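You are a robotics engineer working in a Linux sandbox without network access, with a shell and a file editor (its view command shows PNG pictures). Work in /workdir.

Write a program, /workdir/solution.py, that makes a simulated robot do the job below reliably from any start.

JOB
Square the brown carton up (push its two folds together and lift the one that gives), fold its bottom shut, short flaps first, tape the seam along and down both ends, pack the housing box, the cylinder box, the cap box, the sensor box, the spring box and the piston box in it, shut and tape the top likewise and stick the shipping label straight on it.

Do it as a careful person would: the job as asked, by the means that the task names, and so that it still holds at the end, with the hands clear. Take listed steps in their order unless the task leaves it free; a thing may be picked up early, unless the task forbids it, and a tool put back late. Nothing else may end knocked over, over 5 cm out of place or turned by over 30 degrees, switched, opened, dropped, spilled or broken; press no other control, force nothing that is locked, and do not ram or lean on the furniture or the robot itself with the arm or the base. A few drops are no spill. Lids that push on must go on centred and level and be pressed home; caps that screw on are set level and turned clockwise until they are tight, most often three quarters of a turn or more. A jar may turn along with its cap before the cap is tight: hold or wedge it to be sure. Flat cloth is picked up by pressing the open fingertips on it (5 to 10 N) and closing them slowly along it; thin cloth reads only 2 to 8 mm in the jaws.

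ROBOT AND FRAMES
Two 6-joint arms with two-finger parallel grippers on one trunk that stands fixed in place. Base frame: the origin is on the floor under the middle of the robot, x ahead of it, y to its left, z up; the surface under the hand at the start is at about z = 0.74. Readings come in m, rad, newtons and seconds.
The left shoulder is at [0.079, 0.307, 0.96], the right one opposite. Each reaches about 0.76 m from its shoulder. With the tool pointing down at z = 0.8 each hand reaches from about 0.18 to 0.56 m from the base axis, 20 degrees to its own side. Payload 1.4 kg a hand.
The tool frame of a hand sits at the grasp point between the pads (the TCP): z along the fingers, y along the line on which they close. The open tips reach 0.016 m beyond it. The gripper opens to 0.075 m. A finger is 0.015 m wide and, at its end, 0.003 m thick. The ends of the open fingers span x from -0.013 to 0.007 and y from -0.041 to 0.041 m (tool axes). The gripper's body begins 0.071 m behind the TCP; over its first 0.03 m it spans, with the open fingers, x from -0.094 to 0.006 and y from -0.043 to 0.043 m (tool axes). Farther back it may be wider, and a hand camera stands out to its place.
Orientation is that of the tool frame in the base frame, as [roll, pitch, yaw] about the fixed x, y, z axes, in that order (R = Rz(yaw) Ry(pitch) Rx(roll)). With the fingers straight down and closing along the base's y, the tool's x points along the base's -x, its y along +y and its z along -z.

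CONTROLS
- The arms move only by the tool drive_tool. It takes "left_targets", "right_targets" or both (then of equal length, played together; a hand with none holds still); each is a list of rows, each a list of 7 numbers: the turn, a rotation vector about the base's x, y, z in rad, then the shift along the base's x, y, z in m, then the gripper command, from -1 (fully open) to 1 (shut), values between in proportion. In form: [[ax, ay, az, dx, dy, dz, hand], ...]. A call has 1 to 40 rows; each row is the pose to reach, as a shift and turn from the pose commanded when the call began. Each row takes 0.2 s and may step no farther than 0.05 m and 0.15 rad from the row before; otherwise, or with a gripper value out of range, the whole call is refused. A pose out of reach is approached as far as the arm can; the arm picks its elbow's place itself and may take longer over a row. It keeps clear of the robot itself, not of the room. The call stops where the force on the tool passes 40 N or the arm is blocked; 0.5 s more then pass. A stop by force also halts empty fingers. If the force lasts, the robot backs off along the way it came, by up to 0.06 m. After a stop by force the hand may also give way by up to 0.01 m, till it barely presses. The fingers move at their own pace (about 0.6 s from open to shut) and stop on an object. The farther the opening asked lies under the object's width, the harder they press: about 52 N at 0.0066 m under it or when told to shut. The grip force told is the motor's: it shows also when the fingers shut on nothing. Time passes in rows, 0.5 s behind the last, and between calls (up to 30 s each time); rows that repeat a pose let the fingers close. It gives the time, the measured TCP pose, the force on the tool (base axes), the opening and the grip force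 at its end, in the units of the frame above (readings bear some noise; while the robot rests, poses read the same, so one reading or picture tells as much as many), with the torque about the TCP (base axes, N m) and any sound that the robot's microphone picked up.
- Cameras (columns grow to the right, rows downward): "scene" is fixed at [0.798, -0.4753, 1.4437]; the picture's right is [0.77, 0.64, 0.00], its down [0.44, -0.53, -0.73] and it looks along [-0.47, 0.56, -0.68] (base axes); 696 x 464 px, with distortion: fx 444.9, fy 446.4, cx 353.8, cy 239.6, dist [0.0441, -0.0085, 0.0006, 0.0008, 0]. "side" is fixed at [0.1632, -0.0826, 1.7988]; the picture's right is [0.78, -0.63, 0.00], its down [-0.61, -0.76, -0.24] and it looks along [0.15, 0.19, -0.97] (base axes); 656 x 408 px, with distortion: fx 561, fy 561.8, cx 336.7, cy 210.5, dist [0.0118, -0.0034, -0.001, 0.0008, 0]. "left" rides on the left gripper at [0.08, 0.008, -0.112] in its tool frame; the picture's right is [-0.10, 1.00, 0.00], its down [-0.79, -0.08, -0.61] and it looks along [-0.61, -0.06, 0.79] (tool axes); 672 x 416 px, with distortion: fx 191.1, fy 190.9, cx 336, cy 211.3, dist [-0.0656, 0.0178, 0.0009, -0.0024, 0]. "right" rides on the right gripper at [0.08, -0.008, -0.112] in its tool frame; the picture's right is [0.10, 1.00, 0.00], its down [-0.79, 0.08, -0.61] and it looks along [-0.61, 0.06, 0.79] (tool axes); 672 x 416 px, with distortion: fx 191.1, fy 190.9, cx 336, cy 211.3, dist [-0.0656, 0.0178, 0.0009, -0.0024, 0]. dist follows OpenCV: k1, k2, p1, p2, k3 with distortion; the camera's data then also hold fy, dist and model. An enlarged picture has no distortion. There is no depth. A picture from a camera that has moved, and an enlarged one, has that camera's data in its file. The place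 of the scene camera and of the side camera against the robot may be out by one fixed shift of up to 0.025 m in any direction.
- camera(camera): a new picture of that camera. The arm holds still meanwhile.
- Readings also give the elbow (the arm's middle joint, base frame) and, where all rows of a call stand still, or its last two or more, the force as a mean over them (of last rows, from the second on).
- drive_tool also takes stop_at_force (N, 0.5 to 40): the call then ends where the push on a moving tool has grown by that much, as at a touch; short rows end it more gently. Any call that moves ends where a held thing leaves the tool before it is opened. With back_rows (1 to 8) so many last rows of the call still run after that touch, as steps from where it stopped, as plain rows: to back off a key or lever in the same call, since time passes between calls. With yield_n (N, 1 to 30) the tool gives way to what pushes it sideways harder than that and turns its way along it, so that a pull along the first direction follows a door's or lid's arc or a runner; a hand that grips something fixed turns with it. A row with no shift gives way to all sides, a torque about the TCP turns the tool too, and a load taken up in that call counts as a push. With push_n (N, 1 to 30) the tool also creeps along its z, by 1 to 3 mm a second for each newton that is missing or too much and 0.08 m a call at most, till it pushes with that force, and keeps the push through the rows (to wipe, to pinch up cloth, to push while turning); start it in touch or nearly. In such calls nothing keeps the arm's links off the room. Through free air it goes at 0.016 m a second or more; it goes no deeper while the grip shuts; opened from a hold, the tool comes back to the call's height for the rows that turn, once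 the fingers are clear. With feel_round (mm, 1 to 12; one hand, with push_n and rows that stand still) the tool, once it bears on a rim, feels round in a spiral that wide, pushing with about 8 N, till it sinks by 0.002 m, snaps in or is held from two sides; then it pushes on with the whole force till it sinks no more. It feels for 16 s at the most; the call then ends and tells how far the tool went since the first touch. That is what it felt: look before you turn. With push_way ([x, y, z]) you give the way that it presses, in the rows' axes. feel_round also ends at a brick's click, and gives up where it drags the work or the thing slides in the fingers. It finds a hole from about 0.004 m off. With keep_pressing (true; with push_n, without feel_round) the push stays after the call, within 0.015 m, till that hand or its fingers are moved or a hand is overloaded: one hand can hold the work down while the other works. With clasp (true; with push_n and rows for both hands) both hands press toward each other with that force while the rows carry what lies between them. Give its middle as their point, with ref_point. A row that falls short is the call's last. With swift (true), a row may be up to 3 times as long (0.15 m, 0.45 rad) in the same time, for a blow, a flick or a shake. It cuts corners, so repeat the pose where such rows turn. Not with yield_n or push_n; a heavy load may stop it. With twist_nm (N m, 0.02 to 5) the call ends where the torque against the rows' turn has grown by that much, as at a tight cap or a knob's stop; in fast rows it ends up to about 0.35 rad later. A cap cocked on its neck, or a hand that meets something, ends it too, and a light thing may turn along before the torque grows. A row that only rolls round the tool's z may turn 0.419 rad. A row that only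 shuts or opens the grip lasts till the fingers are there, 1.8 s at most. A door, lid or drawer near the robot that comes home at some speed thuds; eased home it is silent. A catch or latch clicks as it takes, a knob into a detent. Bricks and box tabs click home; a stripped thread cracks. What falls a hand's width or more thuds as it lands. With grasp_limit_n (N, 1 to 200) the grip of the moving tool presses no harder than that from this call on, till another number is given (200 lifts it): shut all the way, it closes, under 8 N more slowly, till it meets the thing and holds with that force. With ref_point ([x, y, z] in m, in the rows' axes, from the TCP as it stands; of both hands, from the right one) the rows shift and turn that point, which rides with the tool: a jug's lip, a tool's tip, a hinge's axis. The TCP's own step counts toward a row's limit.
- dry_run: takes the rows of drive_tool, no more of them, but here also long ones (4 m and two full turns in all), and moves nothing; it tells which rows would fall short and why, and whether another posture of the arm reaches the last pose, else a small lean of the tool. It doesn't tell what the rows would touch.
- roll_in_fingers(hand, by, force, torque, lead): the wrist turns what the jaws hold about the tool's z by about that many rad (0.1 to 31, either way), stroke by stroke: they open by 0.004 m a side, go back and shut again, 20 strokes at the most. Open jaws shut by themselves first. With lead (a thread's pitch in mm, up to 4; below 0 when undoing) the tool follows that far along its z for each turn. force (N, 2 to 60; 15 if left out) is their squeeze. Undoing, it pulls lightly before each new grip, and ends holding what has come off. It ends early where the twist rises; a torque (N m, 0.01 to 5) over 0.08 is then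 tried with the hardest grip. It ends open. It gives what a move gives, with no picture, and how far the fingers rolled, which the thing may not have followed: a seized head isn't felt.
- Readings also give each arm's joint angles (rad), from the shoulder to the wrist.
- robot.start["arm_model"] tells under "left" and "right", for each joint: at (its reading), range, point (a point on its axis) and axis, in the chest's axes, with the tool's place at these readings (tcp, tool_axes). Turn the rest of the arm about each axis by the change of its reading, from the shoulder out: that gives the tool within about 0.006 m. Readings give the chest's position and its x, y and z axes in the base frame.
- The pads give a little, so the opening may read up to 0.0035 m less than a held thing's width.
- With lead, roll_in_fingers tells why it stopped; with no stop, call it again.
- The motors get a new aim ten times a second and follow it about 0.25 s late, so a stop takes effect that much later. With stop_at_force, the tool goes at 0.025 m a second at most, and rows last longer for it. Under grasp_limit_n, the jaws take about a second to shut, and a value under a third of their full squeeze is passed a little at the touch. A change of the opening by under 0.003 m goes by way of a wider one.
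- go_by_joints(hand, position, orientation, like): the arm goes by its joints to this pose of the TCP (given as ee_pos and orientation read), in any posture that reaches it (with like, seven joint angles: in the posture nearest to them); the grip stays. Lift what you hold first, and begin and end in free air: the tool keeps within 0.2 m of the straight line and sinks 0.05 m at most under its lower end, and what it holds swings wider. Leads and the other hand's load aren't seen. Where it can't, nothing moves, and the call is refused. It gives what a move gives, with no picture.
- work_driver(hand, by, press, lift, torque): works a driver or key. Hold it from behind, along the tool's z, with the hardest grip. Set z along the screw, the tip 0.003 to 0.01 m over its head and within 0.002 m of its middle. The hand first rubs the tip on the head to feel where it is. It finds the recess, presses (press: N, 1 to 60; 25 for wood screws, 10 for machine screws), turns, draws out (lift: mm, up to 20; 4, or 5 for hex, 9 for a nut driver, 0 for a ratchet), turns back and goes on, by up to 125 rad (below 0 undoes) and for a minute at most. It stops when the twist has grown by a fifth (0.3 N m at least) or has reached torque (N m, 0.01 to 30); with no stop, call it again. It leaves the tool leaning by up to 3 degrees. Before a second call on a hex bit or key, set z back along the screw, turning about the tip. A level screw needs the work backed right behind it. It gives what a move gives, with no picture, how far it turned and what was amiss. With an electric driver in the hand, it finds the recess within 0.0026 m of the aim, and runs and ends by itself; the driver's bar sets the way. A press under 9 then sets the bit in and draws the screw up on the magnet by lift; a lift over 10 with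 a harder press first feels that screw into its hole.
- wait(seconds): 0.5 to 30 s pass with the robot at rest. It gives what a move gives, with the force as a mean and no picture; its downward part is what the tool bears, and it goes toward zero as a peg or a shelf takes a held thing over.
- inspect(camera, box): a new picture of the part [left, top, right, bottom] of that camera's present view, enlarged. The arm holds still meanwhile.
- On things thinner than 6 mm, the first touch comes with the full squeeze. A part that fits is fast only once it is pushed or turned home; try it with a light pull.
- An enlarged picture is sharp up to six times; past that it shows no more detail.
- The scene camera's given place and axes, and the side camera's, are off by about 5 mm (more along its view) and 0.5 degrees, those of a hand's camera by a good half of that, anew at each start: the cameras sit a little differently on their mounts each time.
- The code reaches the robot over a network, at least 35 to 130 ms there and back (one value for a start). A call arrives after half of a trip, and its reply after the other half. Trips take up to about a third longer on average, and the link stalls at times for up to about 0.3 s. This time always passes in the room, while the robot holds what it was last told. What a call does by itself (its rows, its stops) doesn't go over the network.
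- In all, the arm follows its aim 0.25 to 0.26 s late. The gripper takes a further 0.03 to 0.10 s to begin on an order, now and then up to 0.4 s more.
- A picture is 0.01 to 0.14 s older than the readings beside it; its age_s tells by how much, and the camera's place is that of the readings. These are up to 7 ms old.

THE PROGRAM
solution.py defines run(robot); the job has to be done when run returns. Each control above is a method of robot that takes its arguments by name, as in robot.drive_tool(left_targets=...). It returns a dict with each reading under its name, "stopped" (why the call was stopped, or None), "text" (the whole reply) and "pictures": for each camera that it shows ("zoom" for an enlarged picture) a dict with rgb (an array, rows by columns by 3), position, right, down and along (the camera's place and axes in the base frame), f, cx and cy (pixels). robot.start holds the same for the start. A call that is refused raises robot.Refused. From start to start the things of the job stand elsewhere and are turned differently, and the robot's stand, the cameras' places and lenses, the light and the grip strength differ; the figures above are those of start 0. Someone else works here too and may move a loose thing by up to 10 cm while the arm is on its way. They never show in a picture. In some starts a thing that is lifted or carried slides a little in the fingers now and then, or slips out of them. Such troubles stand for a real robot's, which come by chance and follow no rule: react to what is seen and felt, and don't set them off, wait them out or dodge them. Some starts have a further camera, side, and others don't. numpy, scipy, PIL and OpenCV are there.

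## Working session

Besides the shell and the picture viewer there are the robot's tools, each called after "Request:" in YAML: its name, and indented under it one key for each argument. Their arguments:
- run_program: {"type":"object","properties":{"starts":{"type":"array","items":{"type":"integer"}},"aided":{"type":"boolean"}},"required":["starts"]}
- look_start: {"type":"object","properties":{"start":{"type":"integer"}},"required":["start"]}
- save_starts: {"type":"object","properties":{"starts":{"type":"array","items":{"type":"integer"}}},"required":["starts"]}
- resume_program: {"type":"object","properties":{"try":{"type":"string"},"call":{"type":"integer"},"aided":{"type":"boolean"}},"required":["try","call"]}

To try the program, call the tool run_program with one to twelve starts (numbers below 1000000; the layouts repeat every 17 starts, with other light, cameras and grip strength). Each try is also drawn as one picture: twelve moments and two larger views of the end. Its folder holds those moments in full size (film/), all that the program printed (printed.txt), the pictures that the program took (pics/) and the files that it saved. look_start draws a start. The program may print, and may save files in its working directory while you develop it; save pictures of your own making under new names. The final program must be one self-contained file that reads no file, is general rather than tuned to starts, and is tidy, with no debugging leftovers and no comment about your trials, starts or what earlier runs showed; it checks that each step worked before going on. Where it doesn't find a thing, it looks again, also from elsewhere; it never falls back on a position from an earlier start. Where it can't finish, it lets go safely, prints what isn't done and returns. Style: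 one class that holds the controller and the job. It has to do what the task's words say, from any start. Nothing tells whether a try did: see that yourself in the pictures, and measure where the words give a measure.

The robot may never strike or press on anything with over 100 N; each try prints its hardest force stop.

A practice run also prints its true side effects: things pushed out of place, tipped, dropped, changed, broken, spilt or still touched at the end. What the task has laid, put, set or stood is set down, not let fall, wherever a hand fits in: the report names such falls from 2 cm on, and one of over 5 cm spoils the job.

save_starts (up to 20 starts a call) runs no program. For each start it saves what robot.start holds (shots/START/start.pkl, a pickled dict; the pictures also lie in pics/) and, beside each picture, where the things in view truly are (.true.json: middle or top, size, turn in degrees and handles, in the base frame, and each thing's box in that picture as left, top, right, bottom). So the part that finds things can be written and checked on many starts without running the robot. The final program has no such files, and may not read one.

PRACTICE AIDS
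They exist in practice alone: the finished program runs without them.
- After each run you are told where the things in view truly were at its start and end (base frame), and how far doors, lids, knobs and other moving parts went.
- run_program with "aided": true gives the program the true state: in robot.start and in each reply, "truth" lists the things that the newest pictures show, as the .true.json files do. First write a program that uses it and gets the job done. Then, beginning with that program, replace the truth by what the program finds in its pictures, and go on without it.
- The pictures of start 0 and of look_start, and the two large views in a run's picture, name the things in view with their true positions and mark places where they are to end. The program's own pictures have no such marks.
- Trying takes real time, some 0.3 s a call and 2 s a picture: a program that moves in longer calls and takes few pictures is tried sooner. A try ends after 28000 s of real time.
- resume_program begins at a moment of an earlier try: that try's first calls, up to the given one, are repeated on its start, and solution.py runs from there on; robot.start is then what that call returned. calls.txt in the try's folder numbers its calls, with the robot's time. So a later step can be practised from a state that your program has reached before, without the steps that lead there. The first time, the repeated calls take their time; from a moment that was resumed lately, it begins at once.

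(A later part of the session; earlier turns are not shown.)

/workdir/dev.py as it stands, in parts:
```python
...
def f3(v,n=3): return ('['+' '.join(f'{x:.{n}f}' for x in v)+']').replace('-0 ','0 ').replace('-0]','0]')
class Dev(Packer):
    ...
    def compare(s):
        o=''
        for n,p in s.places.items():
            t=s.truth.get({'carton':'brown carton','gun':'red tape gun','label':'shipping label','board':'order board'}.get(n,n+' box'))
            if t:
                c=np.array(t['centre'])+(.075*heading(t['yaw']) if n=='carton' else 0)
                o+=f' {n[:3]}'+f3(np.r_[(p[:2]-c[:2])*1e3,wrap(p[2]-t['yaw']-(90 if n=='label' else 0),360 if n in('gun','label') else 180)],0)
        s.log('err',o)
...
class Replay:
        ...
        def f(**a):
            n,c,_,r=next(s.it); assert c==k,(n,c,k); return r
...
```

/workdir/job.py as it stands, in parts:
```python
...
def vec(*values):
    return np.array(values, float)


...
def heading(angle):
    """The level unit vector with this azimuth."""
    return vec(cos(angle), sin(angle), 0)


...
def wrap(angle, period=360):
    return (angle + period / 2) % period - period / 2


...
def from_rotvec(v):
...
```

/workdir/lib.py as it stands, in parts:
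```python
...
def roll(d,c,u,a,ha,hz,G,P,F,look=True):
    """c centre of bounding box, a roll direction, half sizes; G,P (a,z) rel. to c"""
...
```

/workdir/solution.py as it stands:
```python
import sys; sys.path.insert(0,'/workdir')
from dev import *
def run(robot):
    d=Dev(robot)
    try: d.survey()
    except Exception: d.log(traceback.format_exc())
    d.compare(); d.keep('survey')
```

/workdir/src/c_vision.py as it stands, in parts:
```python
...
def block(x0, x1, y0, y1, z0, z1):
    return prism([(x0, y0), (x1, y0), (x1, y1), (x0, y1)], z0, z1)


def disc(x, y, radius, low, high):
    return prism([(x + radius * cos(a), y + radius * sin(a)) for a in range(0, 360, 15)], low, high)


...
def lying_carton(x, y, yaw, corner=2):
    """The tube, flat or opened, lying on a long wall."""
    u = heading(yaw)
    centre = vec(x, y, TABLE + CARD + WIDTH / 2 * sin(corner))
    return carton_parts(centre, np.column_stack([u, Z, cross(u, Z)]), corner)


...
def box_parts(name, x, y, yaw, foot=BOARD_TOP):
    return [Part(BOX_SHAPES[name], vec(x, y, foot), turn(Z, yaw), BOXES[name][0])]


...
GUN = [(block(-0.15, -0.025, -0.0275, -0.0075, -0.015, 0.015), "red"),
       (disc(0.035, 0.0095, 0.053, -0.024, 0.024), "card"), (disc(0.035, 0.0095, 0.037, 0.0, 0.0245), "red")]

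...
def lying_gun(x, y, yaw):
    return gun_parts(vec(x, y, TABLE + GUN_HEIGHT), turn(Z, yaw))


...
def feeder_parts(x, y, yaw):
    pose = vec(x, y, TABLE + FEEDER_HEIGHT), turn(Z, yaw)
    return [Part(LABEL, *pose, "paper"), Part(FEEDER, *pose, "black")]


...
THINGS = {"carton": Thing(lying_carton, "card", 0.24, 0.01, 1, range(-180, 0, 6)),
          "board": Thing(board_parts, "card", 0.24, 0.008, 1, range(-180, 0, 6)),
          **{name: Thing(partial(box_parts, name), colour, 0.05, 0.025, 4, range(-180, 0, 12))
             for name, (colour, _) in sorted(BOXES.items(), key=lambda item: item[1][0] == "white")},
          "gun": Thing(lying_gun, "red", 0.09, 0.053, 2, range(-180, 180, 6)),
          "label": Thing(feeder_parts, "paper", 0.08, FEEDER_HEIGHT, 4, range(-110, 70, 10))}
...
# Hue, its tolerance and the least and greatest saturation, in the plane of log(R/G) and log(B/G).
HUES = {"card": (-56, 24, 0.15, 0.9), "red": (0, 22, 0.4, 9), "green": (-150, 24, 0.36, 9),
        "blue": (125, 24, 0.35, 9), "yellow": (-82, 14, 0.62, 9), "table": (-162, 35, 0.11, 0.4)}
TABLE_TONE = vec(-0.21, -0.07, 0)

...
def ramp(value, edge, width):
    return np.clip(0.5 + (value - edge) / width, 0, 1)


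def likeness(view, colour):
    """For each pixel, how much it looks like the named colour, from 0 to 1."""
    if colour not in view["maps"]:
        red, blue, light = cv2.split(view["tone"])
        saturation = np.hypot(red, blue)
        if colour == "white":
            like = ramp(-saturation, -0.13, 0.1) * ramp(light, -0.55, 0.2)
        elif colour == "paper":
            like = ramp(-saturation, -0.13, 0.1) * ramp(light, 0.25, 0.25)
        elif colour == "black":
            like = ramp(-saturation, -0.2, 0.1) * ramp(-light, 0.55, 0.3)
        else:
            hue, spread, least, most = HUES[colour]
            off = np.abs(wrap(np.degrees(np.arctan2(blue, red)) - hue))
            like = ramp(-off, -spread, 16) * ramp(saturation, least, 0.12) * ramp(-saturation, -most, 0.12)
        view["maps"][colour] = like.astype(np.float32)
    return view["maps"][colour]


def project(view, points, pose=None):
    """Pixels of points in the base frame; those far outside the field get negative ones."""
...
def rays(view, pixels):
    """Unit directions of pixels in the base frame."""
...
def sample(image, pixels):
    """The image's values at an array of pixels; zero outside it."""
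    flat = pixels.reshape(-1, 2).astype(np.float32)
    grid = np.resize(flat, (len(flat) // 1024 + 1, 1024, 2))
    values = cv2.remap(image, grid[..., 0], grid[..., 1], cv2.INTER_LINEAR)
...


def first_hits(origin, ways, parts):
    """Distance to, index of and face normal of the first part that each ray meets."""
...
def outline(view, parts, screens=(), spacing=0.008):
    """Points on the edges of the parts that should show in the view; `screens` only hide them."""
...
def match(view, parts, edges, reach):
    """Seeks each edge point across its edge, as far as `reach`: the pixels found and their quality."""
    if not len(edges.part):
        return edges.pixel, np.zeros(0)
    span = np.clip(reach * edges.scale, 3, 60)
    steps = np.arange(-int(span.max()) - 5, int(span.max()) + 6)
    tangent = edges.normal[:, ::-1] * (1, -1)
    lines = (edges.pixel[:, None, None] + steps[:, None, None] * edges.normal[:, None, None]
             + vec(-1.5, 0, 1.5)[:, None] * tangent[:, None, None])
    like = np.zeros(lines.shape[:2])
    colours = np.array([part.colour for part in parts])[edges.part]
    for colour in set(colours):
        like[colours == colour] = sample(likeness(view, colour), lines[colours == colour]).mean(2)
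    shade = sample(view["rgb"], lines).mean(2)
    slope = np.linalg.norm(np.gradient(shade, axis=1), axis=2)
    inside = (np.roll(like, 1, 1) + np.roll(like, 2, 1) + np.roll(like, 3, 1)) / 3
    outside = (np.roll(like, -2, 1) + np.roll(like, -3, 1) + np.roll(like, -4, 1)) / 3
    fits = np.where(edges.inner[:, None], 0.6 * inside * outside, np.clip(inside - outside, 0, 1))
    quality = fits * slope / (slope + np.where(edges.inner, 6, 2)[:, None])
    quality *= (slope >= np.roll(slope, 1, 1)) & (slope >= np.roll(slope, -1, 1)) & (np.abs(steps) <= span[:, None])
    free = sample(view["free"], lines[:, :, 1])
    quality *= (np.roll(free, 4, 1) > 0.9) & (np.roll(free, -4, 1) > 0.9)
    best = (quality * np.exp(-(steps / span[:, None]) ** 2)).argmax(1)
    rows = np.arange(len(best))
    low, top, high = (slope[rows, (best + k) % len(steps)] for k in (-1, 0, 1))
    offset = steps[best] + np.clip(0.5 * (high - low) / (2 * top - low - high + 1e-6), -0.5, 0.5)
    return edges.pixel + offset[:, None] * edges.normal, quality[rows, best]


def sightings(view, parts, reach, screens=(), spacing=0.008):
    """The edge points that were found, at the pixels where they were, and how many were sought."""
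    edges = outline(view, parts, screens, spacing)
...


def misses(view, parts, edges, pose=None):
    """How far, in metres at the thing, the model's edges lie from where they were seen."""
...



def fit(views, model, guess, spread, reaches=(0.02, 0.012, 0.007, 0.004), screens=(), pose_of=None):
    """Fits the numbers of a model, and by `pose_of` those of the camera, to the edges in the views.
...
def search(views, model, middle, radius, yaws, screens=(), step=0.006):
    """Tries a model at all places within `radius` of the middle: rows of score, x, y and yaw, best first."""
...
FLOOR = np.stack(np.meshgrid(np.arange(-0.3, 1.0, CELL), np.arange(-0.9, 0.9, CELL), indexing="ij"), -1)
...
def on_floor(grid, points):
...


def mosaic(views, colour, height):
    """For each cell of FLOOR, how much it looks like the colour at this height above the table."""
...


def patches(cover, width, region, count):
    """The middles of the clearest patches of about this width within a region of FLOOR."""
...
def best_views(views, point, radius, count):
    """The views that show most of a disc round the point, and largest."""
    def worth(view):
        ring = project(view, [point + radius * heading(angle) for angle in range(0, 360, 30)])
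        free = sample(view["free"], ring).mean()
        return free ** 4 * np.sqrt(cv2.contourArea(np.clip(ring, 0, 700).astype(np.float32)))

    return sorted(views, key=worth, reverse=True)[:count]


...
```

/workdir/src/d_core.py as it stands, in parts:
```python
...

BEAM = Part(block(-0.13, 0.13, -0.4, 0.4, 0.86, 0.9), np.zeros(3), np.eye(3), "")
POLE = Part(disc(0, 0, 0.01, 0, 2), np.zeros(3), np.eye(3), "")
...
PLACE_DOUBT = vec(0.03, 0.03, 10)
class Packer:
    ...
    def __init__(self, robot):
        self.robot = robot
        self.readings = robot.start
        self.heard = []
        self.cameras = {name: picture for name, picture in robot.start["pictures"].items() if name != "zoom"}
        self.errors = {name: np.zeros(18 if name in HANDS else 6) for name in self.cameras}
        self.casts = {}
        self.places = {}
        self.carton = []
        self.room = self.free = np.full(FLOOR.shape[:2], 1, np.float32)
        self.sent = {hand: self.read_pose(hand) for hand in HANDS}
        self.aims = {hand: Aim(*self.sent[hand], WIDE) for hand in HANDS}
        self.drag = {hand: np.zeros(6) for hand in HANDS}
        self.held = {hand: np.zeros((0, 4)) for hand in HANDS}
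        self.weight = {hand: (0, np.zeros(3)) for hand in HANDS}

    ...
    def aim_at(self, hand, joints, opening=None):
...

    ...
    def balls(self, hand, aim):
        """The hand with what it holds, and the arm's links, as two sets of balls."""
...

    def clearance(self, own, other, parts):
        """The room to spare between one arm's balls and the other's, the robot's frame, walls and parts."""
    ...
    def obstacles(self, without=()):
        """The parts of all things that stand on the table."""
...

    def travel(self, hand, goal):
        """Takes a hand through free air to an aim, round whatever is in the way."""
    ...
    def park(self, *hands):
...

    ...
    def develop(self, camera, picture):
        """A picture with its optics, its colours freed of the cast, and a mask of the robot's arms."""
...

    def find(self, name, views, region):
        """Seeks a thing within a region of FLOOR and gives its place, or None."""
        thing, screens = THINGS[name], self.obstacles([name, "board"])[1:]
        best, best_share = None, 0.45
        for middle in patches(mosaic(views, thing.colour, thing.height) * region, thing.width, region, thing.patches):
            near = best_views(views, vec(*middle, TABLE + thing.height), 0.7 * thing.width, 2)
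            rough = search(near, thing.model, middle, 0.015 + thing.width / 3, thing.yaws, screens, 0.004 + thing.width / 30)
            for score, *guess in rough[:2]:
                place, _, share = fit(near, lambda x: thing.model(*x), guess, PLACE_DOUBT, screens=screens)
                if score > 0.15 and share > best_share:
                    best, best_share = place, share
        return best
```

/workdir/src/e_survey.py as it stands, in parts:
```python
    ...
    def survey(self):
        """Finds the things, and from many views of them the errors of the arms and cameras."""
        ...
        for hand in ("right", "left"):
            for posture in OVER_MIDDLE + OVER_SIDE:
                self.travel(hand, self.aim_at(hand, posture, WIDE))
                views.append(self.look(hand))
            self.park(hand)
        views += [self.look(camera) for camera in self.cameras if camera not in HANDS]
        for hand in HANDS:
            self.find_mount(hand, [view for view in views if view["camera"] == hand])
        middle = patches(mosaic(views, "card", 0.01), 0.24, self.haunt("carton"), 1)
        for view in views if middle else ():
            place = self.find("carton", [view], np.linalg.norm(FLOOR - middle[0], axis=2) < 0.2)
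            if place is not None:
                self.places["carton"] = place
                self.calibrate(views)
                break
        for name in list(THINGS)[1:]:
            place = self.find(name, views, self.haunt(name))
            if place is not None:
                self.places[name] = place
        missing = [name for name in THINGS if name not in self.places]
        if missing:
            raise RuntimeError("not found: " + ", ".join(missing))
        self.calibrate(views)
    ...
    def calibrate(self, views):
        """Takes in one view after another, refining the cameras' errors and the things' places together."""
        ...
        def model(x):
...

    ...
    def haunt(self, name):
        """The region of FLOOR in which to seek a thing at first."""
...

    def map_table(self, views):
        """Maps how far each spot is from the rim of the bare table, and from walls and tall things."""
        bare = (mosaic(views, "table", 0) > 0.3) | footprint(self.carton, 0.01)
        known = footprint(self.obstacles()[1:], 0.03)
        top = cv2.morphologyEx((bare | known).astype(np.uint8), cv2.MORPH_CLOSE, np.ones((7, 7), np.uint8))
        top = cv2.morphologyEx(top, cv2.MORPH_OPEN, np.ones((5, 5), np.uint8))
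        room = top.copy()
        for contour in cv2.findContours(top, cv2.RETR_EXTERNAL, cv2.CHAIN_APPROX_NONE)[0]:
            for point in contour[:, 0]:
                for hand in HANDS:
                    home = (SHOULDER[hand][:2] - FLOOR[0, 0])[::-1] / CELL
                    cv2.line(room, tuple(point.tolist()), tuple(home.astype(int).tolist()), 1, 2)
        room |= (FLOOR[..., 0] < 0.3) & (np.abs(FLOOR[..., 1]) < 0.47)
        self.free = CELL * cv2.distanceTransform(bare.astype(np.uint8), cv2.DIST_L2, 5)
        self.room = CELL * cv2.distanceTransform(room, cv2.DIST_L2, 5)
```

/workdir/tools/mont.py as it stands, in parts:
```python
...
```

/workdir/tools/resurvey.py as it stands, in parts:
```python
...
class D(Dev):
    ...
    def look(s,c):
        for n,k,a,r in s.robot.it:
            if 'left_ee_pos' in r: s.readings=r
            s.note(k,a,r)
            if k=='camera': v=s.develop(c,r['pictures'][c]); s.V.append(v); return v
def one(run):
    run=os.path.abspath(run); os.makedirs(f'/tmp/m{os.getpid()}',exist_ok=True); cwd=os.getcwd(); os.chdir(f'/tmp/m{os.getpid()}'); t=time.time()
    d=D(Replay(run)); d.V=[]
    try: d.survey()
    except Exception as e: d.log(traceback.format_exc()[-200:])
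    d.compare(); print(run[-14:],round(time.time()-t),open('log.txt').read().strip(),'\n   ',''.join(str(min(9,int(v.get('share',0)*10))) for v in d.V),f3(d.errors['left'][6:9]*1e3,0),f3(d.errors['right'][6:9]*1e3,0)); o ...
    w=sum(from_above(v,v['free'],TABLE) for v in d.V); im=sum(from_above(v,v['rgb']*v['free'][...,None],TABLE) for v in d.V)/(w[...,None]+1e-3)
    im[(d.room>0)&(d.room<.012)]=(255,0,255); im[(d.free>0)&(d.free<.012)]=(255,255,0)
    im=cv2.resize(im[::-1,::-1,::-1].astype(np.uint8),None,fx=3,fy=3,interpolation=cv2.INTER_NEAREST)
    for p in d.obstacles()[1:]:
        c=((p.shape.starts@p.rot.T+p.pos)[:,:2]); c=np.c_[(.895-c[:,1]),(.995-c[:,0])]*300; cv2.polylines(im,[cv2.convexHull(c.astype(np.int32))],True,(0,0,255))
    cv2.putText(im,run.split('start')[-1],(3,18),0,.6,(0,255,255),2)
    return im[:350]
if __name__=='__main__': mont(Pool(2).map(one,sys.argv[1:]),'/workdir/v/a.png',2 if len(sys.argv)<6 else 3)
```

View /workdir/v/a.png

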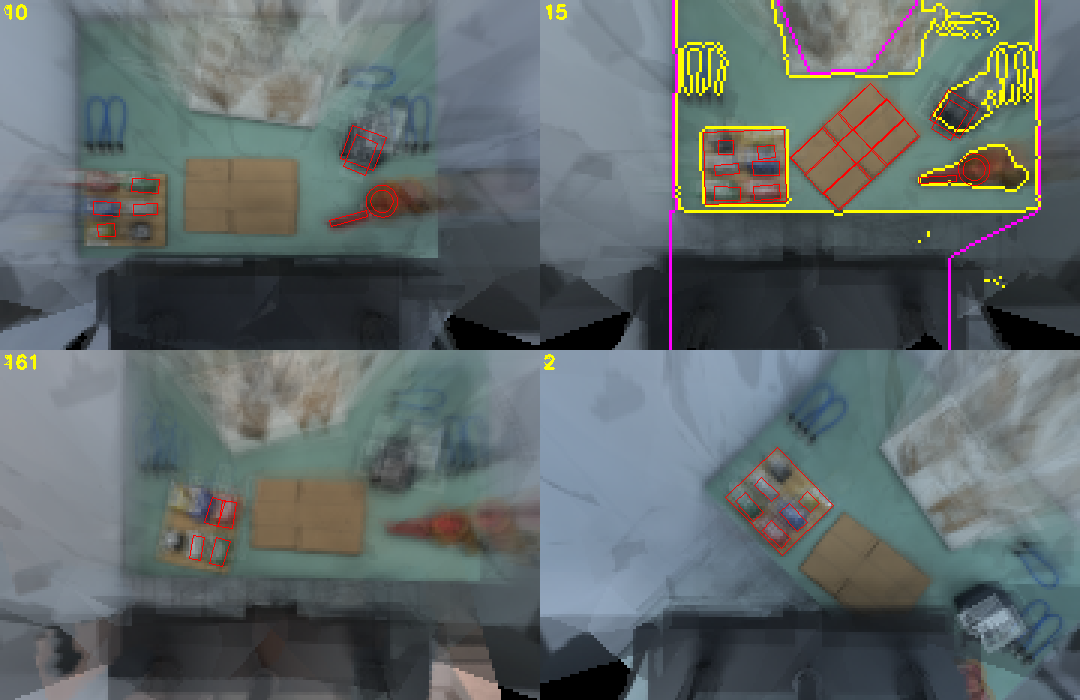

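```bash
cd /workdir; cat > tools/col2.py <<'E'
import sys; sys.path.insert(0,'/workdir'); sys.path.insert(0,'/workdir/tools')
from resurvey import *
S={}
for run in sys.argv[1:]:
    run=os.path.abspath(run); os.chdir('/tmp/mock'); d=D(Replay(run)); d.V=[]; os.chdir('/workdir')
    for c,p in d.cameras.items(): d.develop(c,p)
    for c in ['right']*9+['left']*9+[c for c in d.cameras if c not in HANDS]: d.look(c)
    T=d.truth; t=T['brown carton']; P=list(lying_carton(*(np.array(t['centre'])+.075*heading(t['yaw']))[:2],t['yaw'])); N=['carton']*12
    for n in BOXES: t=T[n+' box']; P+=box_parts(n,*t['centre'][:2],t['yaw']); N+=[n]
    for k,f,o,nn in(('order board',board_parts,0,['board']),('red tape gun',lying_gun,0,['handle','tape','hub']),('shipping label',feeder_parts,90,['label','feeder'])):
        if k in T: t=T[k]; P+=f(*t['centre'][:2],t['yaw']+o); N+=nn
    for v in d.V[:18]:
        p0,R0=v['pose']; po=lambda x:(p0+x[:3],from_rotvec(x[3:])@R0); x,_,sh=fit([v],lambda x:P,np.zeros(6),[.015]*3+[.05]*3,(.04,.03,.02,.01,.005),pose_of=po)
        if sh<.5: continue
        v['pose']=po(x); g=np.stack(np.meshgrid(np.arange(2,670,3),np.arange(2,414,3)),-1); _,w,nr=first_hits(v['pose'][0],rays(v,g),P); w=w.reshape(g.shape[:2]); side=(nr[:,2]<.5).reshape(w.shape)
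        for n in set(N):
            m=np.isin(w,[i for i,k in enumerate(N) if k==n])&(v['free'][g[...,1],g[...,0]]>.99)
            if n in BOXES: m&=side
            m=cv2.erode(m.astype(np.uint8),np.ones((3,3)))>0
            if m.sum()>3: a=v['tone'][g[m][:,1],g[m][:,0]]; S.setdefault(n,[]).append(a[np.random.choice(len(a),30)])
for n,a in S.items():
    a=np.vstack(a); h=np.degrees(np.arctan2(a[:,1],a[:,0])); m=np.degrees(np.arctan2(*np.median(a,0)[1::-1])); pc=lambda x,k:f3(np.percentile(x,[5,25,50,75,95]),k)
    print(n.ljust(9),'hue',pc(m+wrap(h-m),0),'sat',pc(np.hypot(a[:,0],a[:,1]),2),'light',pc(a[:,2],2))
E
python3 tools/col2.py runs/047*
```

```text
label     hue [-14 51 74 103 125] sat [0.01 0.01 0.01 0.02 0.04] light [0.19 0.43 0.56 0.63 0.72]
handle    hue [-8 -5 -2 -1 1] sat [0.56 0.77 0.84 0.91 0.98] light [-1.04 -0.72 -0.47 -0.28 -0.12]
cylinder  hue [-153 -149 -146 -143 -85] sat [0.10 0.56 0.61 0.68 0.72] light [-1.07 -0.96 -0.88 -0.82 -0.40]
carton    hue [-57 -56 -55 -54 -53] sat [0.32 0.33 0.34 0.35 0.36] light [-0.54 -0.18 -0.09 -0.02 0.06]
sensor    hue [-106 -90 -54 -45 -23] sat [0.03 0.04 0.06 0.08 0.14] light [-0.54 -0.30 -0.15 -0.10 -0.04]
cap       hue [102 109 116 123 127] sat [0.49 0.55 0.61 0.66 0.72] light [-1.30 -1.02 -0.87 -0.79 -0.66]
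feeder    hue [121 134 145 152 169] sat [0.12 0.14 0.16 0.18 0.22] light [-1.55 -1.35 -1.15 -0.83 -0.42]
spring    hue [-83 -82 -81 -80 -79] sat [0.75 0.94 1.10 1.13 1.17] light [-1.22 -0.88 -0.69 -0.52 -0.38]
piston    hue [-94 -42 0 37 113] sat [0.01 0.02 0.03 0.06 0.13] light [-1.70 -1.55 -1.36 -1.24 -1.14]
tape      hue [-65 -63 -61 -58 -48] sat [0.50 0.67 0.72 0.77 0.89] light [-1.22 -0.93 -0.77 -0.62 -0.23]
board     hue [-62 -60 -58 -56 -52] sat [0.28 0.34 0.37 0.40 0.43] light [-0.49 -0.26 -0.14 -0.02 0.13]
housing   hue [-12 -7 -6 -4 -2] sat [0.18 0.89 0.93 0.96 0.99] light [-1.28 -1.09 -0.90 -0.81 -0.67]
hub       hue [-2 -1 0 1 3] sat [0.72 0.83 0.93 0.98 1.07] light [-0.78 -0.51 -0.39 -0.33 -0.12]
```

```bash
cd /workdir; python3 - <<'E'
s=open('src/c_vision.py').read()
a=s.index('HUES = {'); b=s.index('TABLE_TONE =')
s=s[:a]+'''HUES = {"card": (-56, 16, 0.17, 9), "tape": (-58, 13, 0.52, 9), "red": (-3, 20, 0.45, 9),
        "green": (-147, 24, 0.4, 9), "blue": (116, 24, 0.35, 9), "yellow": (-84, 13, 0.6, 9),
        "table": (-162, 35, 0.11, 0.4)}
'''+s[b:]
s=s.replace("ramp(-saturation, -0.13, 0.1) * ramp(light, -0.55, 0.2)","ramp(-saturation, -0.16, 0.08) * ramp(light, -0.7, 0.2)").replace("ramp(-saturation, -0.2, 0.1) * ramp(-light, 0.55, 0.3)","ramp(-saturation, -0.26, 0.1) * ramp(-light, 0.65, 0.3)").replace("ramp(-off, -spread, 16)","ramp(-off, -spread, 10)")
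s=s.replace('"card", 0.24, 0.008, 1,','"card", 0.22, 0.008, 3,').replace('-0.024, 0.024), "card")','-0.024, 0.024), "tape")')
open('src/c_vision.py','w').write(s)
s=open('src/d_core.py').read()
s=s.replace('def find(self, name, views, region):','def find(self, name, views, region, least=0.45):').replace("None, 0.45\n","None, least\n").replace("for score, *guess in rough[:2]:","for score, *guess in rough[:3]:")
open('src/d_core.py','w').write(s)
s=open('src/e_survey.py').read()
a=s.index('        middle = patches'); b=s.index('        self.calibrate(views)\n        self.carton')
s=s[:a]+'''        for middle in patches(mosaic(views, "card", 0.01), 0.24, self.haunt("carton"), 1):
            found = (self.find("carton", [view], np.linalg.norm(FLOOR - middle, axis=2) < 0.3, 0.72)
                     for view in best_views(views, vec(*middle, TABLE), 0.22, 8))
            self.places["carton"] = next((place for place in found if place is not None), None)
        if self.places.get("carton") is None:
            raise RuntimeError("the flat carton was not found")
        self.calibrate(views)
        self.carton = lying_carton(*self.places["carton"])
        for swing in (-0.7, -1.2, 0.3, None):
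            for name in THINGS:
                if name not in self.places and (place := self.find(name, views, self.haunt(name))) is not None:
                    self.places[name] = place
            missing = [name for name in THINGS if name not in self.places]
            if not missing:
                break
            if swing is None:
                raise RuntimeError("not found: " + ", ".join(missing))
            self.map_table(views)
            for hand in HANDS:
                aim = self.aim_at(hand, (swing, 0.1, 1.6, 1.3, 1.57, 0))
                if self.clearance(self.balls(hand, aim), None, self.obstacles()) > 0:
                    self.travel(hand, aim)
                    views.append(self.look(hand))
                    self.park(hand)
'''+s[b:]
open('src/e_survey.py','w').write(s)
E
sed -i 's/traceback.format_exc()\[-200:\]/repr(e) if isinstance(e,(RuntimeError,AttributeError)) else traceback.format_exc()[-300:]/; s/        for n,k,a,r in s.robot.it:/        if len(s.V)>=20: return s.V[0]\n        for n,k,a,r in s.robot.it:/' tools/resurvey.py; python3 tools/resurvey.py runs/047*
```

```text
ns/047_start10 16 err  car[-1 -1 0] cyl[0 1 -1] cap[0 2 0] spr[0 -1 0] pis[-483 278 -32] sen[0 1 0] gun[37 -64 179] lab[-3 0 0] boa[0 6 0] hou[0 2 0] 
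    77957766576775776766 [-3 -1 1] [-6 0 7]
uns/047_start2 14 RuntimeError('not found: gun')
err  car[-10 -1 0] boa[-7 -1 -1] hou[-9 -2 -1] cyl[-9 -4 0] cap[-9 -2 -1] spr[-9 -1 -1] pis[-10 -2 -1] sen[-10 -2 1] lab[-12 0 -1] 
    78798695688789980097 [-2 -2 3] [-1 1 -1]
ns/047_start15 15 err  car[11 -1 0] boa[13 3 1] hou[10 1 0] cyl[11 2 0] cap[11 1 1] spr[-8 -3 -1] pis[11 0 88] sen[12 2 1] gun[10 0 0] lab[17 -6 -1] 
    77867766777768778677 [0 1 -5] [-3 1 -3]
s/047_start161 15 err  car[8 2 0] boa[7 6 0] hou[8 3 0] cyl[8 2 0] cap[8 4 0] spr[7 4 2] pis[7 5 0] sen[7 5 0] gun[9 1 0] lab[8 2 0] 
    77767877778778978567 [1 1 0] [4 1 -7]
```

View /workdir/v/a.png

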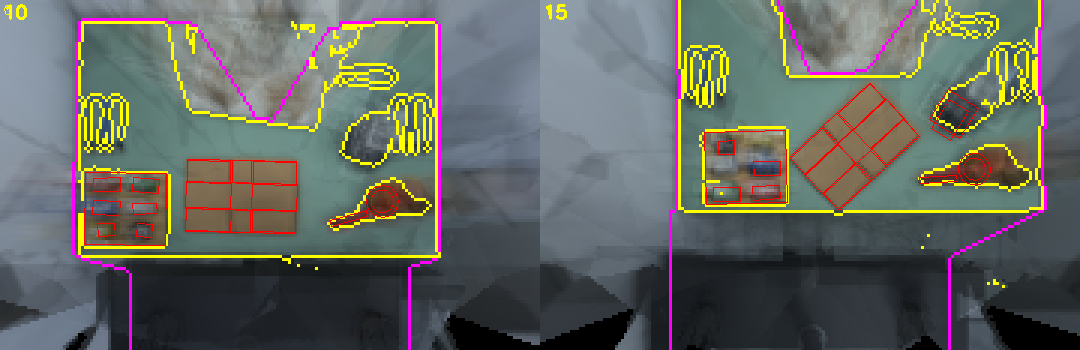

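```bash
cd /workdir; python3 - <<'E'
s=open('src/c_vision.py').read()
s=s.replace('''        free = sample(view["free"], ring).mean()
        return free ** 4 * np.sqrt(cv2.contourArea(np.clip(ring, 0, 700).astype(np.float32)))
''','''        sight = view["pose"][0] - point
        return sample(view["free"], ring).mean() ** 4 * view["focal"][0] * sight[2] ** 2 / np.linalg.norm(sight) ** 3
''').replace("round the point, and largest.","round the point, largest and from highest up.")
open('src/c_vision.py','w').write(s)
s=open('src/d_core.py').read()
a=s.index('            near = best_views')
s=s[:a]+'''            for view in best_views(views, vec(*middle, TABLE + thing.height), 0.02 + 0.7 * thing.width, 3):
                rough = search([view], thing.model, middle, 0.015 + thing.width / 3, thing.yaws, screens,
                               0.004 + thing.width / 30)
                for score, *guess in rough[rough[:, 0] > max(merit, 0.15)][:2]:
                    place, _, share = fit([view], lambda x: thing.model(*x), guess, PLACE_DOUBT,
                                          (0.012, 0.007, 0.004), screens)
                    if share > least and score * share > merit:
                        best, merit = place, score * share
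        return best

'''
open('src/d_core.py','w').write(s)
s=open('src/e_survey.py').read()
a=s.index('        room = top.copy()'); b=s.index('        self.free =')
s=s[:a]+'''        ray = FLOOR / (np.linalg.norm(FLOOR, axis=2, keepdims=True) + 1e-9)
        nearer = sum(on_floor(top, FLOOR * share) for share in np.linspace(0, 1, 40)) > 0
        farther = sum(on_floor(top, FLOOR + ray * step) for step in np.linspace(0, 0.8, 40)) > 0
        room = top | farther & ~nearer | (FLOOR[..., 0] < 0.3) & (np.abs(FLOOR[..., 1]) < 0.47)
        room = cv2.dilate(cv2.morphologyEx(room, cv2.MORPH_CLOSE, np.ones((5, 5), np.uint8)), np.ones((3, 3), np.uint8))
'''+s[b:]
open('src/e_survey.py','w').write(s)
s=open('tools/resurvey.py').read().replace("vec(*d.places[os.environ['T']][:2],.76)","vec(*d.truth[os.environ['T']]['centre'])"); open('tools/resurvey.py','w').write(s)
E
python3 tools/resurvey.py runs/047* 2>&1 | tail -12
```

```text
ns/047_start10 14 err  car[-1 -1 0] boa[15 -10 -90] hou[-1 0 0] cyl[-1 0 -1] cap[0 -1 0] spr[0 -3 -1] pis[0 0 0] sen[-1 -1 0] gun[0 -1 0] lab[-3 0 0] 
    76956777777776775666 [-4 -2 1] [-6 0 6]
s/047_start161 15 err  car[8 2 0] boa[8 6 0] hou[8 3 0] cyl[8 2 0] cap[8 4 0] spr[7 4 1] pis[7 5 0] sen[7 4 0] gun[9 1 0] lab[9 2 0] 
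    77777877778778978567 [1 1 0] [4 1 -7]
ns/047_start15 14 err  car[12 -1 0] boa[13 3 1] hou[11 1 0] cyl[11 2 0] cap[11 1 1] spr[-13 -5 4] pis[13 2 1] sen[12 2 1] gun[10 0 0] lab[18 -6 -1] 
    77857766777768779677 [0 1 -5] [-3 1 -3]
uns/047_start2 15 err  car[-10 -1 0] boa[-6 0 -1] hou[-8 0 0] cyl[-6 0 0] cap[-7 -1 -1] spr[-8 -2 -1] pis[-6 -1 0] sen[-5 0 -1] lab[-12 1 -2] 
    67767674777859866367 [-1 -2 1] [-1 0 -3]
```

```bash
cd /workdir; python3 - <<'E'
s=open('tools/resurvey.py').read()
a=s.index("    if os.environ.get('T')"); b=s.index("    w=sum(")
s=s[:a]+"""    if os.environ.get('T'): return np.hstack([crop(v,d.obstacles()[1:],p,.09) for n in os.environ['T'].split() for p in [vec(*d.places[n][:2],.77)] for v in best_views(d.V,p,.05,2)])
"""+s[b:]
s=s.replace("2 if len(sys.argv)<6 else 3","1 if os.environ.get('T') else 2 if len(sys.argv)<6 else 3")
open('tools/resurvey.py','w').write(s)
open('dev.py','a').write('''def crop(v,parts,p,r,size=260):
    c=project(v,p)[0]; k=size/2/(r*v['focal'][0]/max(.05,(p-v['pose'][0])@v['pose'][1][:,2]))
    im=cv2.warpAffine(np.ascontiguousarray((v['rgb']*(.8+.2*v['free'][...,None]))[...,::-1]),np.array([[k,0,size/2-k*c[0]],[0,k,size/2-k*c[1]]]),(size,size),flags=cv2.INTER_CUBIC).clip(0,255).astype(np.uint8)
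    if parts:
        o=outline(v,parts)
        for q,i in zip((o.pixel-c)*k+size/2,o.inner): cv2.circle(im,tuple(np.round(q).astype(int).tolist()),1,(255,255,0) if i else (255,0,255),-1)
    return im
''')
E
T="spring label gun" python3 tools/resurvey.py runs/047*15 runs/047*t2 runs/047*161 2>&1 >/dev/null | tail -3
```

```text
(no output)
```

View /workdir/v/a.png

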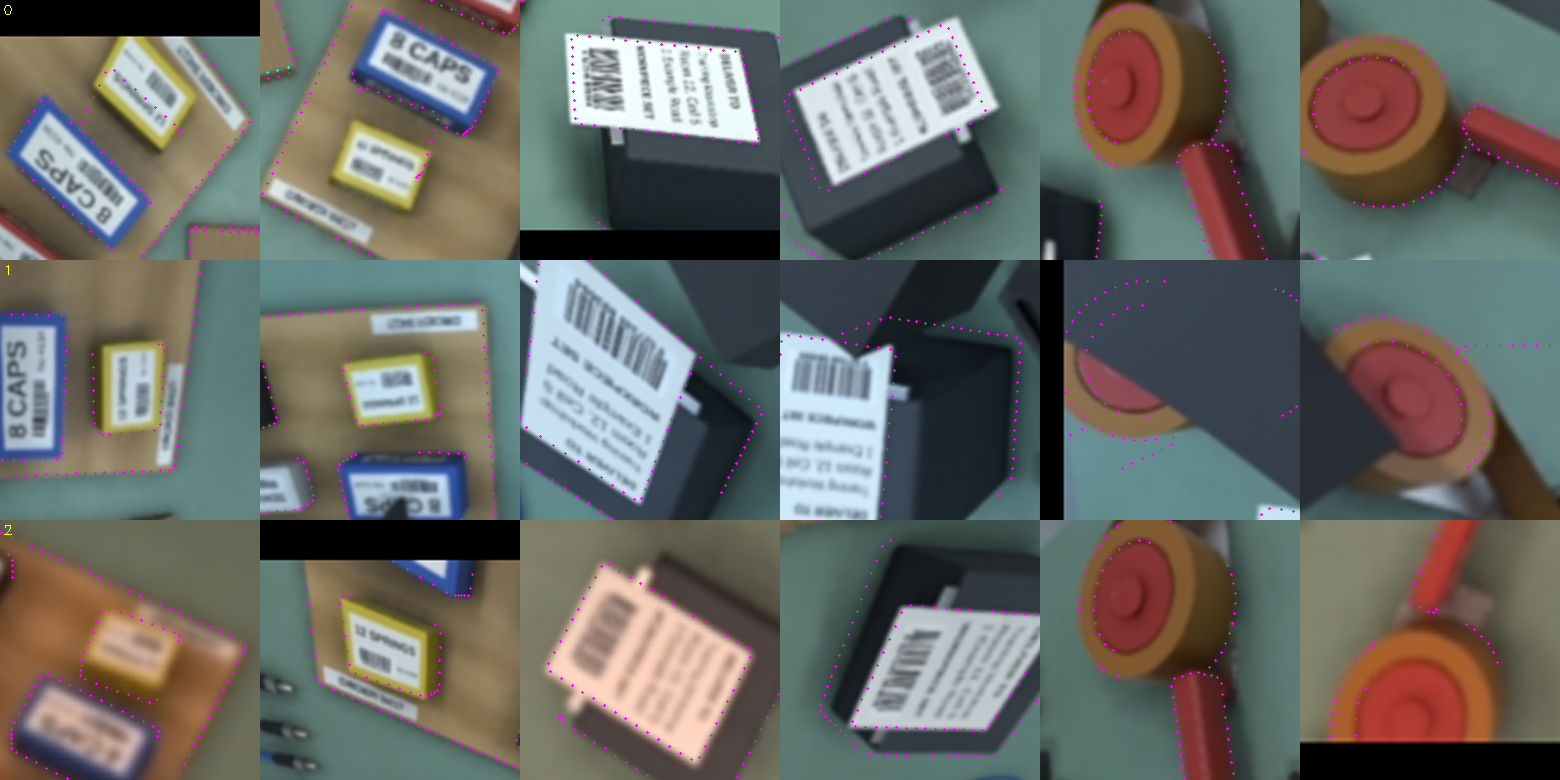

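```bash
cd /workdir; python3 - <<'E'
s=open('src/c_vision.py').read()
s=s.replace('"yellow": (-84, 13, 0.6, 9)','"yellow": (-84, 13, 0.38, 9)').replace('"red": (-3, 20, 0.45, 9)','"red": (-3, 22, 0.33, 9)').replace('"green": (-147, 24, 0.4, 9)','"green": (-143, 28, 0.33, 9)').replace('"blue": (116, 24, 0.35, 9)','"blue": (116, 28, 0.28, 9)')
s=s.replace("inside = (np.roll(like, 1, 1) + np.roll(like, 2, 1) + np.roll(like, 3, 1)) / 3","inside = np.maximum(np.roll(like, 1, 1), (np.roll(like, 2, 1) + np.roll(like, 3, 1)) / 2)")
open('src/c_vision.py','w').write(s)
s=open('src/d_core.py').read().replace("block(-0.13, 0.13, -0.4, 0.4,","block(-0.13, 0.13, -0.46, 0.46,"); open('src/d_core.py','w').write(s)
E
cat > /tmp/f.py <<'E'
import sys; sys.path.insert(0,'/workdir'); sys.path.insert(0,'/workdir/tools')
from resurvey import *
for run in sys.argv[1:]:
    run=os.path.abspath(run); os.chdir('/tmp/mock'); d=D(Replay(run)); d.V=[]; d.survey(); d.compare(); print(open('log.txt').read().strip()); os.chdir('/workdir')
    V=best_views(d.V,vec(*d.places['label'][:2],.8),.07,7)
    def m(x): P=feeder_parts(*x[:3]); return [P[0],P[1]._replace(shape=block(x[3],x[4],-x[5],x[5],-.075,x[6]))]
    x,c,s=fit(V,m,[*d.places['label'],-.03,.084,.054,-.001],[.005,.005,3,.01,.01,.01,.003],(.012,.008,.005,.004)); print(f3(x[3:],4),s)
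    V=best_views(d.V,vec(*d.places['gun'][:2],.8),.07,7)
    def m(x): P=lying_gun(*x[:3]); return [P[0]._replace(shape=block(x[3],-.025,-.0175-x[4],-.0175+x[4],x[5],x[6])),P[1]._replace(shape=disc(.035,x[7],x[8],-.024,x[9])),P[2]._replace(shape=disc(.035,x[7],x[10],0,x[9]+.0005))]
    x,c,s=fit(V,m,[*d.places['gun'],-.15,.01,-.015,.015,.0095,.053,.024,.037],[.005,.005,3]+[.004]*8,(.008,.005,.004)); print(f3(x[3:],4),s)
E
python3 /tmp/f.py runs/047*1? runs/047*161
```

```text
err  car[-1 -1 0] boa[-1 5 0] hou[0 2 0] cyl[0 1 -1] cap[0 1 0] spr[-1 -1 0] pis[-1 1 0] sen[-1 0 0] gun[-1 0 -1] lab[-4 1 0]
[-0.0300 0.0840 0.0540 -0.0010] 0.5489296636085627
[-0.1500 0.0100 -0.0150 0.0150 0.0095 0.0530 0.0240 0.0370] 0.84
err  car[11 -1 0] boa[12 3 1] hou[10 1 0] cyl[10 2 0] cap[10 0 1] spr[12 -1 -3] pis[12 2 1] sen[11 2 1] gun[9 0 0] lab[17 -6 -1]
[-0.0300 0.0840 0.0540 -0.0010] 0.5213793103448275
[-0.1500 0.0100 -0.0150 0.0150 0.0095 0.0530 0.0240 0.0370] 0.7015706806282722
err  car[7 2 1] boa[7 6 0] hou[7 3 0] cyl[7 3 0] cap[7 4 0] spr[6 4 0] pis[6 5 0] sen[7 5 0] gun[8 2 0] lab[7 3 0]
[-0.0300 0.0840 0.0540 -0.0010] 0.4482758620689655
[-0.1500 0.0100 -0.0150 0.0150 0.0095 0.0530 0.0240 0.0370] 0.8154981549815498
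```

```bash
cd /workdir; cat > /tmp/f.py <<'E'
import sys; sys.path.insert(0,'/workdir'); sys.path.insert(0,'/workdir/tools')
from resurvey import *
for run in sys.argv[1:]:
    run=os.path.abspath(run); os.chdir('/tmp/mock'); d=D(Replay(run)); d.V=[]; d.survey(); os.chdir('/workdir')
    V=best_views(d.V,vec(*d.places['label'][:2],.8),.07,7)
    x,_,s=fit(V,lambda x:feeder_parts(*x)[:1],d.places['label'],[.01,.01,3]); print(f3(x-d.places['label']),s); P=feeder_parts(*x); b=[-.03,.084,.054,-.001]
    def sc(b):
        Q=[P[1]._replace(shape=block(b[0],b[1],-b[2],b[2],-.075,b[3]))]; o=[]
        for v in V: e,n=sightings(v,Q,.004,P[:1]); o.append((np.exp(-(misses(v,Q,e)/.0015)**2).sum(),n))
        o=np.sum(o,0); return o[0]/o[1]
    for k in(2,0,1,3,2): b[k]=max(b[k]+np.arange(-.012,.0121,.0015),key=lambda t:sc(b[:k]+[t]+b[k+1:]))
    print(f3(b,4),sc(b))
E
python3 /tmp/f.py runs/047*1? runs/047*161
```

```text
[0.002 -0.001 -0.021] 0.940983606557377
[-0.0240 0.0825 0.0600 -0.0130] 0.2855573086196579
[-0.008 0.005 0.390] 0.9
[-0.0240 0.0840 0.0585 -0.0130] 0.3300302104180112
[0.000 -0.000 0.310] 0.8735294117647059
[-0.0225 0.0825 0.0600 -0.0025] 0.32995058552354123
```

```bash
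cd /workdir; for r in 008 009 012 019 020 025 026; do echo "## $r"; tail -n +4 runs/${r}_*10/solution.py; done
```

```text
## 008
    d=Dev(robot)
    tip=A([0,0,.016])
    for ll,lr,zr in((32,20,-.001),(32,32,.005),(20,10,0)):
        c=A(d.truth['brown carton']['centre']); c[2]=.74; u=Rz(d.truth['brown carton']['yaw'])[:,0]
        a=c-.11*u; b=c+.26*u
        l=np.radians(ll); RL=frame(-Z*np.cos(l)+u*np.sin(l),y=-u); l=np.radians(lr);RR=frame(-Z*np.cos(l)-u*np.sin(l),y=-u)
        pl=a-.003*u-RL@tip; pr=b+.003*u-RR@tip
        d.go(left=[(pl-.015*u+.1*Z,RL,1),(pl-.015*u+.02*Z,)],right=[(pr+.015*u+.1*Z,RR,1),(pr+.015*u+.02*Z,)])
        d.go(left=[(pl-.015*u-.003*Z,),(pl+.005*u-.004*Z,)],right=[(pr+.015*u+zr*Z,),(pr-.005*u+zr*Z,)],v=.005)
        d.cam('side')
        pl,RL=d.pose('left'); pr,RR=d.pose('right')
        for F,up in ((6,0),(12,0),(18,1),(24,2),(30,3)):
            r=d.go(left=d.loaded('left',pl,RL,F*u-6*Z,pl+RL@tip),right=d.loaded('right',pr,RR,-F*u+up*Z,pr+RR@tip),v=.01,tag=f'F{F}')
            if r['stopped'] or d.truth['brown carton left wall']['now']>5 or np.linalg.norm(d.pose('right')[0]-pr)>.03: break
        d.cam('scene');d.carton()
        if d.truth['brown carton left wall']['now']>5: break
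        d.go(left=[(pl,RL),(pl-.02*u+.03*Z,)],right=[(pr,RR),(pr+.02*u+.03*Z,)],v=.02)
## 009
    d=Dev(robot,(8,15))
    tip=A([0,0,.016])
    u=Rz(d.truth['brown carton']['yaw'])[:,0]
    pl,RL=d.pose('left'); pr,RR=d.pose('right')
    for t,F in ((2,12),(4,12),(6,12),(9,12),(12,12),(15,12),(20,12),(25,10),(30,8),(40,6),(50,5),(60,4),(70,3),(80,3),(90,3)):
        t=np.radians(t); p=pr+.15*(np.sin(t)*Z+(np.cos(t)-1)*u)
        r=d.go(left=d.loaded('left',pl,RL,F*u-6*Z,pl+RL@tip),right=d.loaded('right',p,RR,-F*u,p+RR@tip),v=.01,tag=f't{np.degrees(t):.0f}')
        if r['stopped'] or np.degrees(t)-d.truth['brown carton left wall']['now']>25: break
    d.cam('scene');d.carton()
## 012
    d=Dev(robot,(9,28))
    tip=A([0,0,.016])
    u=Rz(d.truth['brown carton']['yaw'])[:,0]; v=np.cross(Z,u)
    pl,RL=d.pose('left'); pr,RR=d.pose('right')
    B=A(d.truth['brown carton']['centre'])+.112*u; B[2]=.743
    def P(t,r=.15): t=np.radians(t); return B+r*(np.sin(t)*Z+np.cos(t)*u)-RR@tip
    for t in (85,95,105): d.go(right=(P(t,.147)-.008*u,RR),v=.01,tag=f'{t}')
    d.go(left=[(pl+.02*Z-.03*u,RL),(pl+.2*Z-.15*u,RL)])
    for t in (115,125,135,145,155): d.go(right=(P(t,.145)-.003*u,RR),v=.01,tag=f'{t}')
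    d.cam('scene');d.carton()
    for t in (140,125,110,100,90,80,70): d.go(right=(P(t,.15+(155-t)*.0003),RR),v=.01,tag=f'rel{t}')
    d.go(right=(P(60,.22),RR),v=.01)
    d.wait(10)
    d.cam('scene');d.carton()
## 019
    d=Dev(robot,(17,69)); d.cmd['left']=d.pose('left')
    c,C=cframe(d)
    def G(c,a,z,g):
        u=Rz(a)[:,0]; c=A([*c[:2],z])
        return dict(right=(c+.1117*u,about(u,30)@frame(-Z,y=-u),g),left=(c-.1117*u,about(u,10)@frame(-Z,y=-u),g))
    d.go(**seq([G(c,-51,1.012,0),G(c,-51,.965,0),G(c,-51,.965,1)]),v=.02,hold=3,tag='pinch')
    c1=A([.39,.02,0])
    d.go(**seq([G(c,-51,.97,1),G(c1,-72,.97,1),G(c1,-72,.965,1)]),v=.015)
    d.go(**G(c1,-72,.965,0),hold=3); d.go(**G(c1,-72,1.01,0))
    c,C=cframe(d,([.39,.02,.86],Rz(288)@Rx(180))); u=unit(C[:,0]*[1,1,0])
    def P(t):
        o={}; r=np.interp(t,[30,110],[.062,.04]); t=np.radians(t)
        for h,s in(('left',u),('right',-u)):
            p=c-.11*s+.042*Z+r*(np.sin(t)*s+np.cos(t)*Z)+.006*(np.sin(t)*Z-np.cos(t)*s)
            o[h]=(*tipat(p,about(u,5)@frame(.57*s-.82*Z,x=-s)),g_of(.05))
        return o
    o=P(-25); d.go(**{h:[(x[0]+.05*Z,*x[1:]),x] for h,x in o.items()},v=.02)
    for t in(10,20,30,40,50,60): d.go(**P(t),hold=1,v=.01,tag=f'to{t}')
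    t0=60
    for tm in(60,90,115,140):
        d.go(**seq([P(t) for t in list(range(t0,tm,10))+[tm]]),hold=2,v=.02,tag=f'to{tm}')
        if tm>=100: d.cam('scene')
        t0=tm//3-15
        d.go(**seq([P(t) for t in range(tm,t0,-10)]),hold=2,v=.02,tag='back')
    d.cam('scene'); cframe(d,(c,C))
## 020
    d=Dev(robot,(19,89))
    c,C=cframe(d); u=unit(C[:,0]*[1,1,0])
    def P(t,F=4):
        o={}; r=np.interp(t,[110,150],[.035,.05]); le=np.radians(np.interp(t,[110,150,175],[35,22,4])); t=np.radians(t)
        for h,s in(('left',u),('right',-u)):
            nr=np.sin(t)*Z-np.cos(t)*s
            p=c-.11*s+.042*Z+r*(np.sin(t)*s+np.cos(t)*Z)+.0035*nr
            R=frame(np.sin(le)*s-np.cos(le)*Z,x=-s)
            o[h]=(*d.loaded(h,p-R@A([.007,0,.016]),R,-F*nr,p),g_of(.05))
        return o
    for t in(120,130,140,150,160,170): d.go(**P(t),hold=1,v=.01,tag=f'to{t}')
    d.cam('side')
    d.go(**seq([P(t,0) for t in range(160,40,-10)]),hold=2,v=.02,tag='back')
    d.go(left=(d.pose('left')[0]+.06*Z-.08*u,),right=(d.pose('right')[0]+.06*Z+.08*u,))
    d.wait(20); d.carton()
    zo(d,'side',c+.05*Z,.14); zo(d,'scene',c+.05*Z,.12)
## 025
    d=Dev(robot,(20,101)); d.cam('side')
    c,C=cframe(d); u=unit(C[:,0]*[1,1,0]); v=np.cross(Z,u)
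    RL=frame(.5*u-.87*Z,x=-u); RR=frame(-.4*u+.45*v-.8*Z,x=-v)
    H=c+.075*v+.0455*Z-.06*u; pl=H+.06*Z+.002*v
    def P(t,F=6):
        r=np.interp(t,[30,90],[.058,.05]); t=np.radians(t); nr=np.sin(t)*Z-np.cos(t)*v
        p=c-.075*v+.0455*Z+r*(np.sin(t)*v+np.cos(t)*Z)+.007*nr+.035*u
        return (*d.loaded('right',*tipat(p,RR),-F*nr,p),1)
    x=P(-20,0)
    d.go(left=[(pl+.05*Z,RL,0),(pl,),(pl,RL,1)],right=[(A([.33,-.14,1.0]),),(x[0]+.02*Z,RR,1),x],v=.02,hold=3)
    def Q(t,F=0): T=about(u,t); return d.loaded('left',H+T@(.06*Z+.002*v),T@RL,-4*Z-F*v,H,.35*u-F*.08*Z)
    d.go(left=[Q(15),Q(31)],w=.08,tag='far')
    for t in(0,20,45,70,90): d.go(right=P(t),left=Q(31,5*np.cos(np.radians(t))),v=.01,tag=f'to{t}')
    d.go(right=P(90,11),v=.01); d.cam('scene')
    def S(t,F=5):
        t=np.radians(t); nr=np.sin(t)*Z+np.cos(t)*v; p=H+.052*(np.cos(t)*Z-np.sin(t)*v)+.0035*nr+.003*Z
        return (*d.loaded('left',*tipat(p-.023*v,RL),-F*nr,p-.023*v*np.sin(t)**4),g_of(.046))
    d.go(left=[(None,None,g_of(.046))]*2+[S(30,3)],v=.01)
    for t in(45,60,75,90): d.go(left=S(t),v=.01,tag=f'far{t}')
    d.go(left=S(90,15),v=.01,hold=2,tag='hold')
    d.go(right=[P(90,0),(x[0]+.02*Z,),(A([.28,-.3,.95]),DOWN,-1)],v=.02,tag='back')
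    d.cam('right'); g=d.truth['red tape gun']; G=Rz(g['yaw'])
    Rg=frame([np.sin(.349),0,-np.cos(.349)],x=X); pg=A([-.045,-.0175,-.005]); p=A(g['centre'])+G@pg
    d.go(right=[(p+.08*Z,G@Rg,-1),(p,)],hold=2,v=.03); d.go(right=(p,None,1),hold=4); d.go(right=(p+.16*Z,),v=.02)
    d.mem.update(pg=pg,Rg=Rg); d.cam('scene'); cframe(d,(c,C)); d.save()
## 026
    d=Dev(robot,(25,111))
    c,C=cframe(d); u=unit(C[:,0]*[1,1,0]); v=np.cross(Z,u)
    RL=frame(.5*u-.87*Z,x=-u); RR=frame(-.4*u+.45*v-.8*Z,x=-v)
    H=c+.075*v+.0455*Z-.06*u; pl=H+.06*Z+.002*v
    def P(t,F=6):
        r=np.interp(t,[30,90],[.058,.05]); t=np.radians(t); nr=np.sin(t)*Z-np.cos(t)*v
        p=c-.075*v+.0455*Z+r*(np.sin(t)*v+np.cos(t)*Z)+.007*nr+.035*u
        return (*d.loaded('right',*tipat(p,RR),-F*nr,p),1)
    x=P(-20,0)
    def Q(t): T=about(u,t); return d.loaded('left',H+T@(.06*Z+.002*v),T@RL,-3*Z,H,.45*u)
    for t in(45,62): d.go(left=Q(t),w=.08,tag='far')
    def S(t,tilt,op,F=10):
        R=about(u,tilt)@RL; t=np.radians(t); nr=np.sin(t)*Z+np.cos(t)*v; p=H+.008*u+.048*(np.cos(t)*Z-np.sin(t)*v)+.0035*nr+.003*Z*(1-tilt/62)
        m=p-op/2*about(u,tilt)@v
        return (*d.loaded('left',*tipat(m,R),-F*nr,p if F<12 else m),g_of(op))
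    for a in((62,55,.015),(64,40,.03),(68,20,.045),(75,0,.05),(90,0,.05)): d.go(left=S(*a),v=.01,tag=f'far{a}')
    d.go(left=S(90,0,.05,18),v=.01,hold=2,tag='hold')
    d.go(right=[P(90,0),(x[0]+.02*Z,),(A([.28,-.3,.95]),DOWN,-1)],v=.02,tag='back')
    d.cam('scene'); d.carton(); d.cam('right'); g=d.truth['red tape gun']; G=Rz(g['yaw'])
    Rg=frame([np.sin(.349),0,-np.cos(.349)],x=X); pg=A([-.045,-.0175,-.005]); p=A(g['centre'])+G@pg
    d.go(right=[(p+.08*Z,G@Rg,-1),(p,)],hold=2,v=.03); d.go(right=(p,None,1),hold=4); d.go(right=(p+.16*Z,),v=.02)
    d.mem.update(pg=pg,Rg=Rg); d.cam('scene'); cframe(d,(c,C)); d.save()
```

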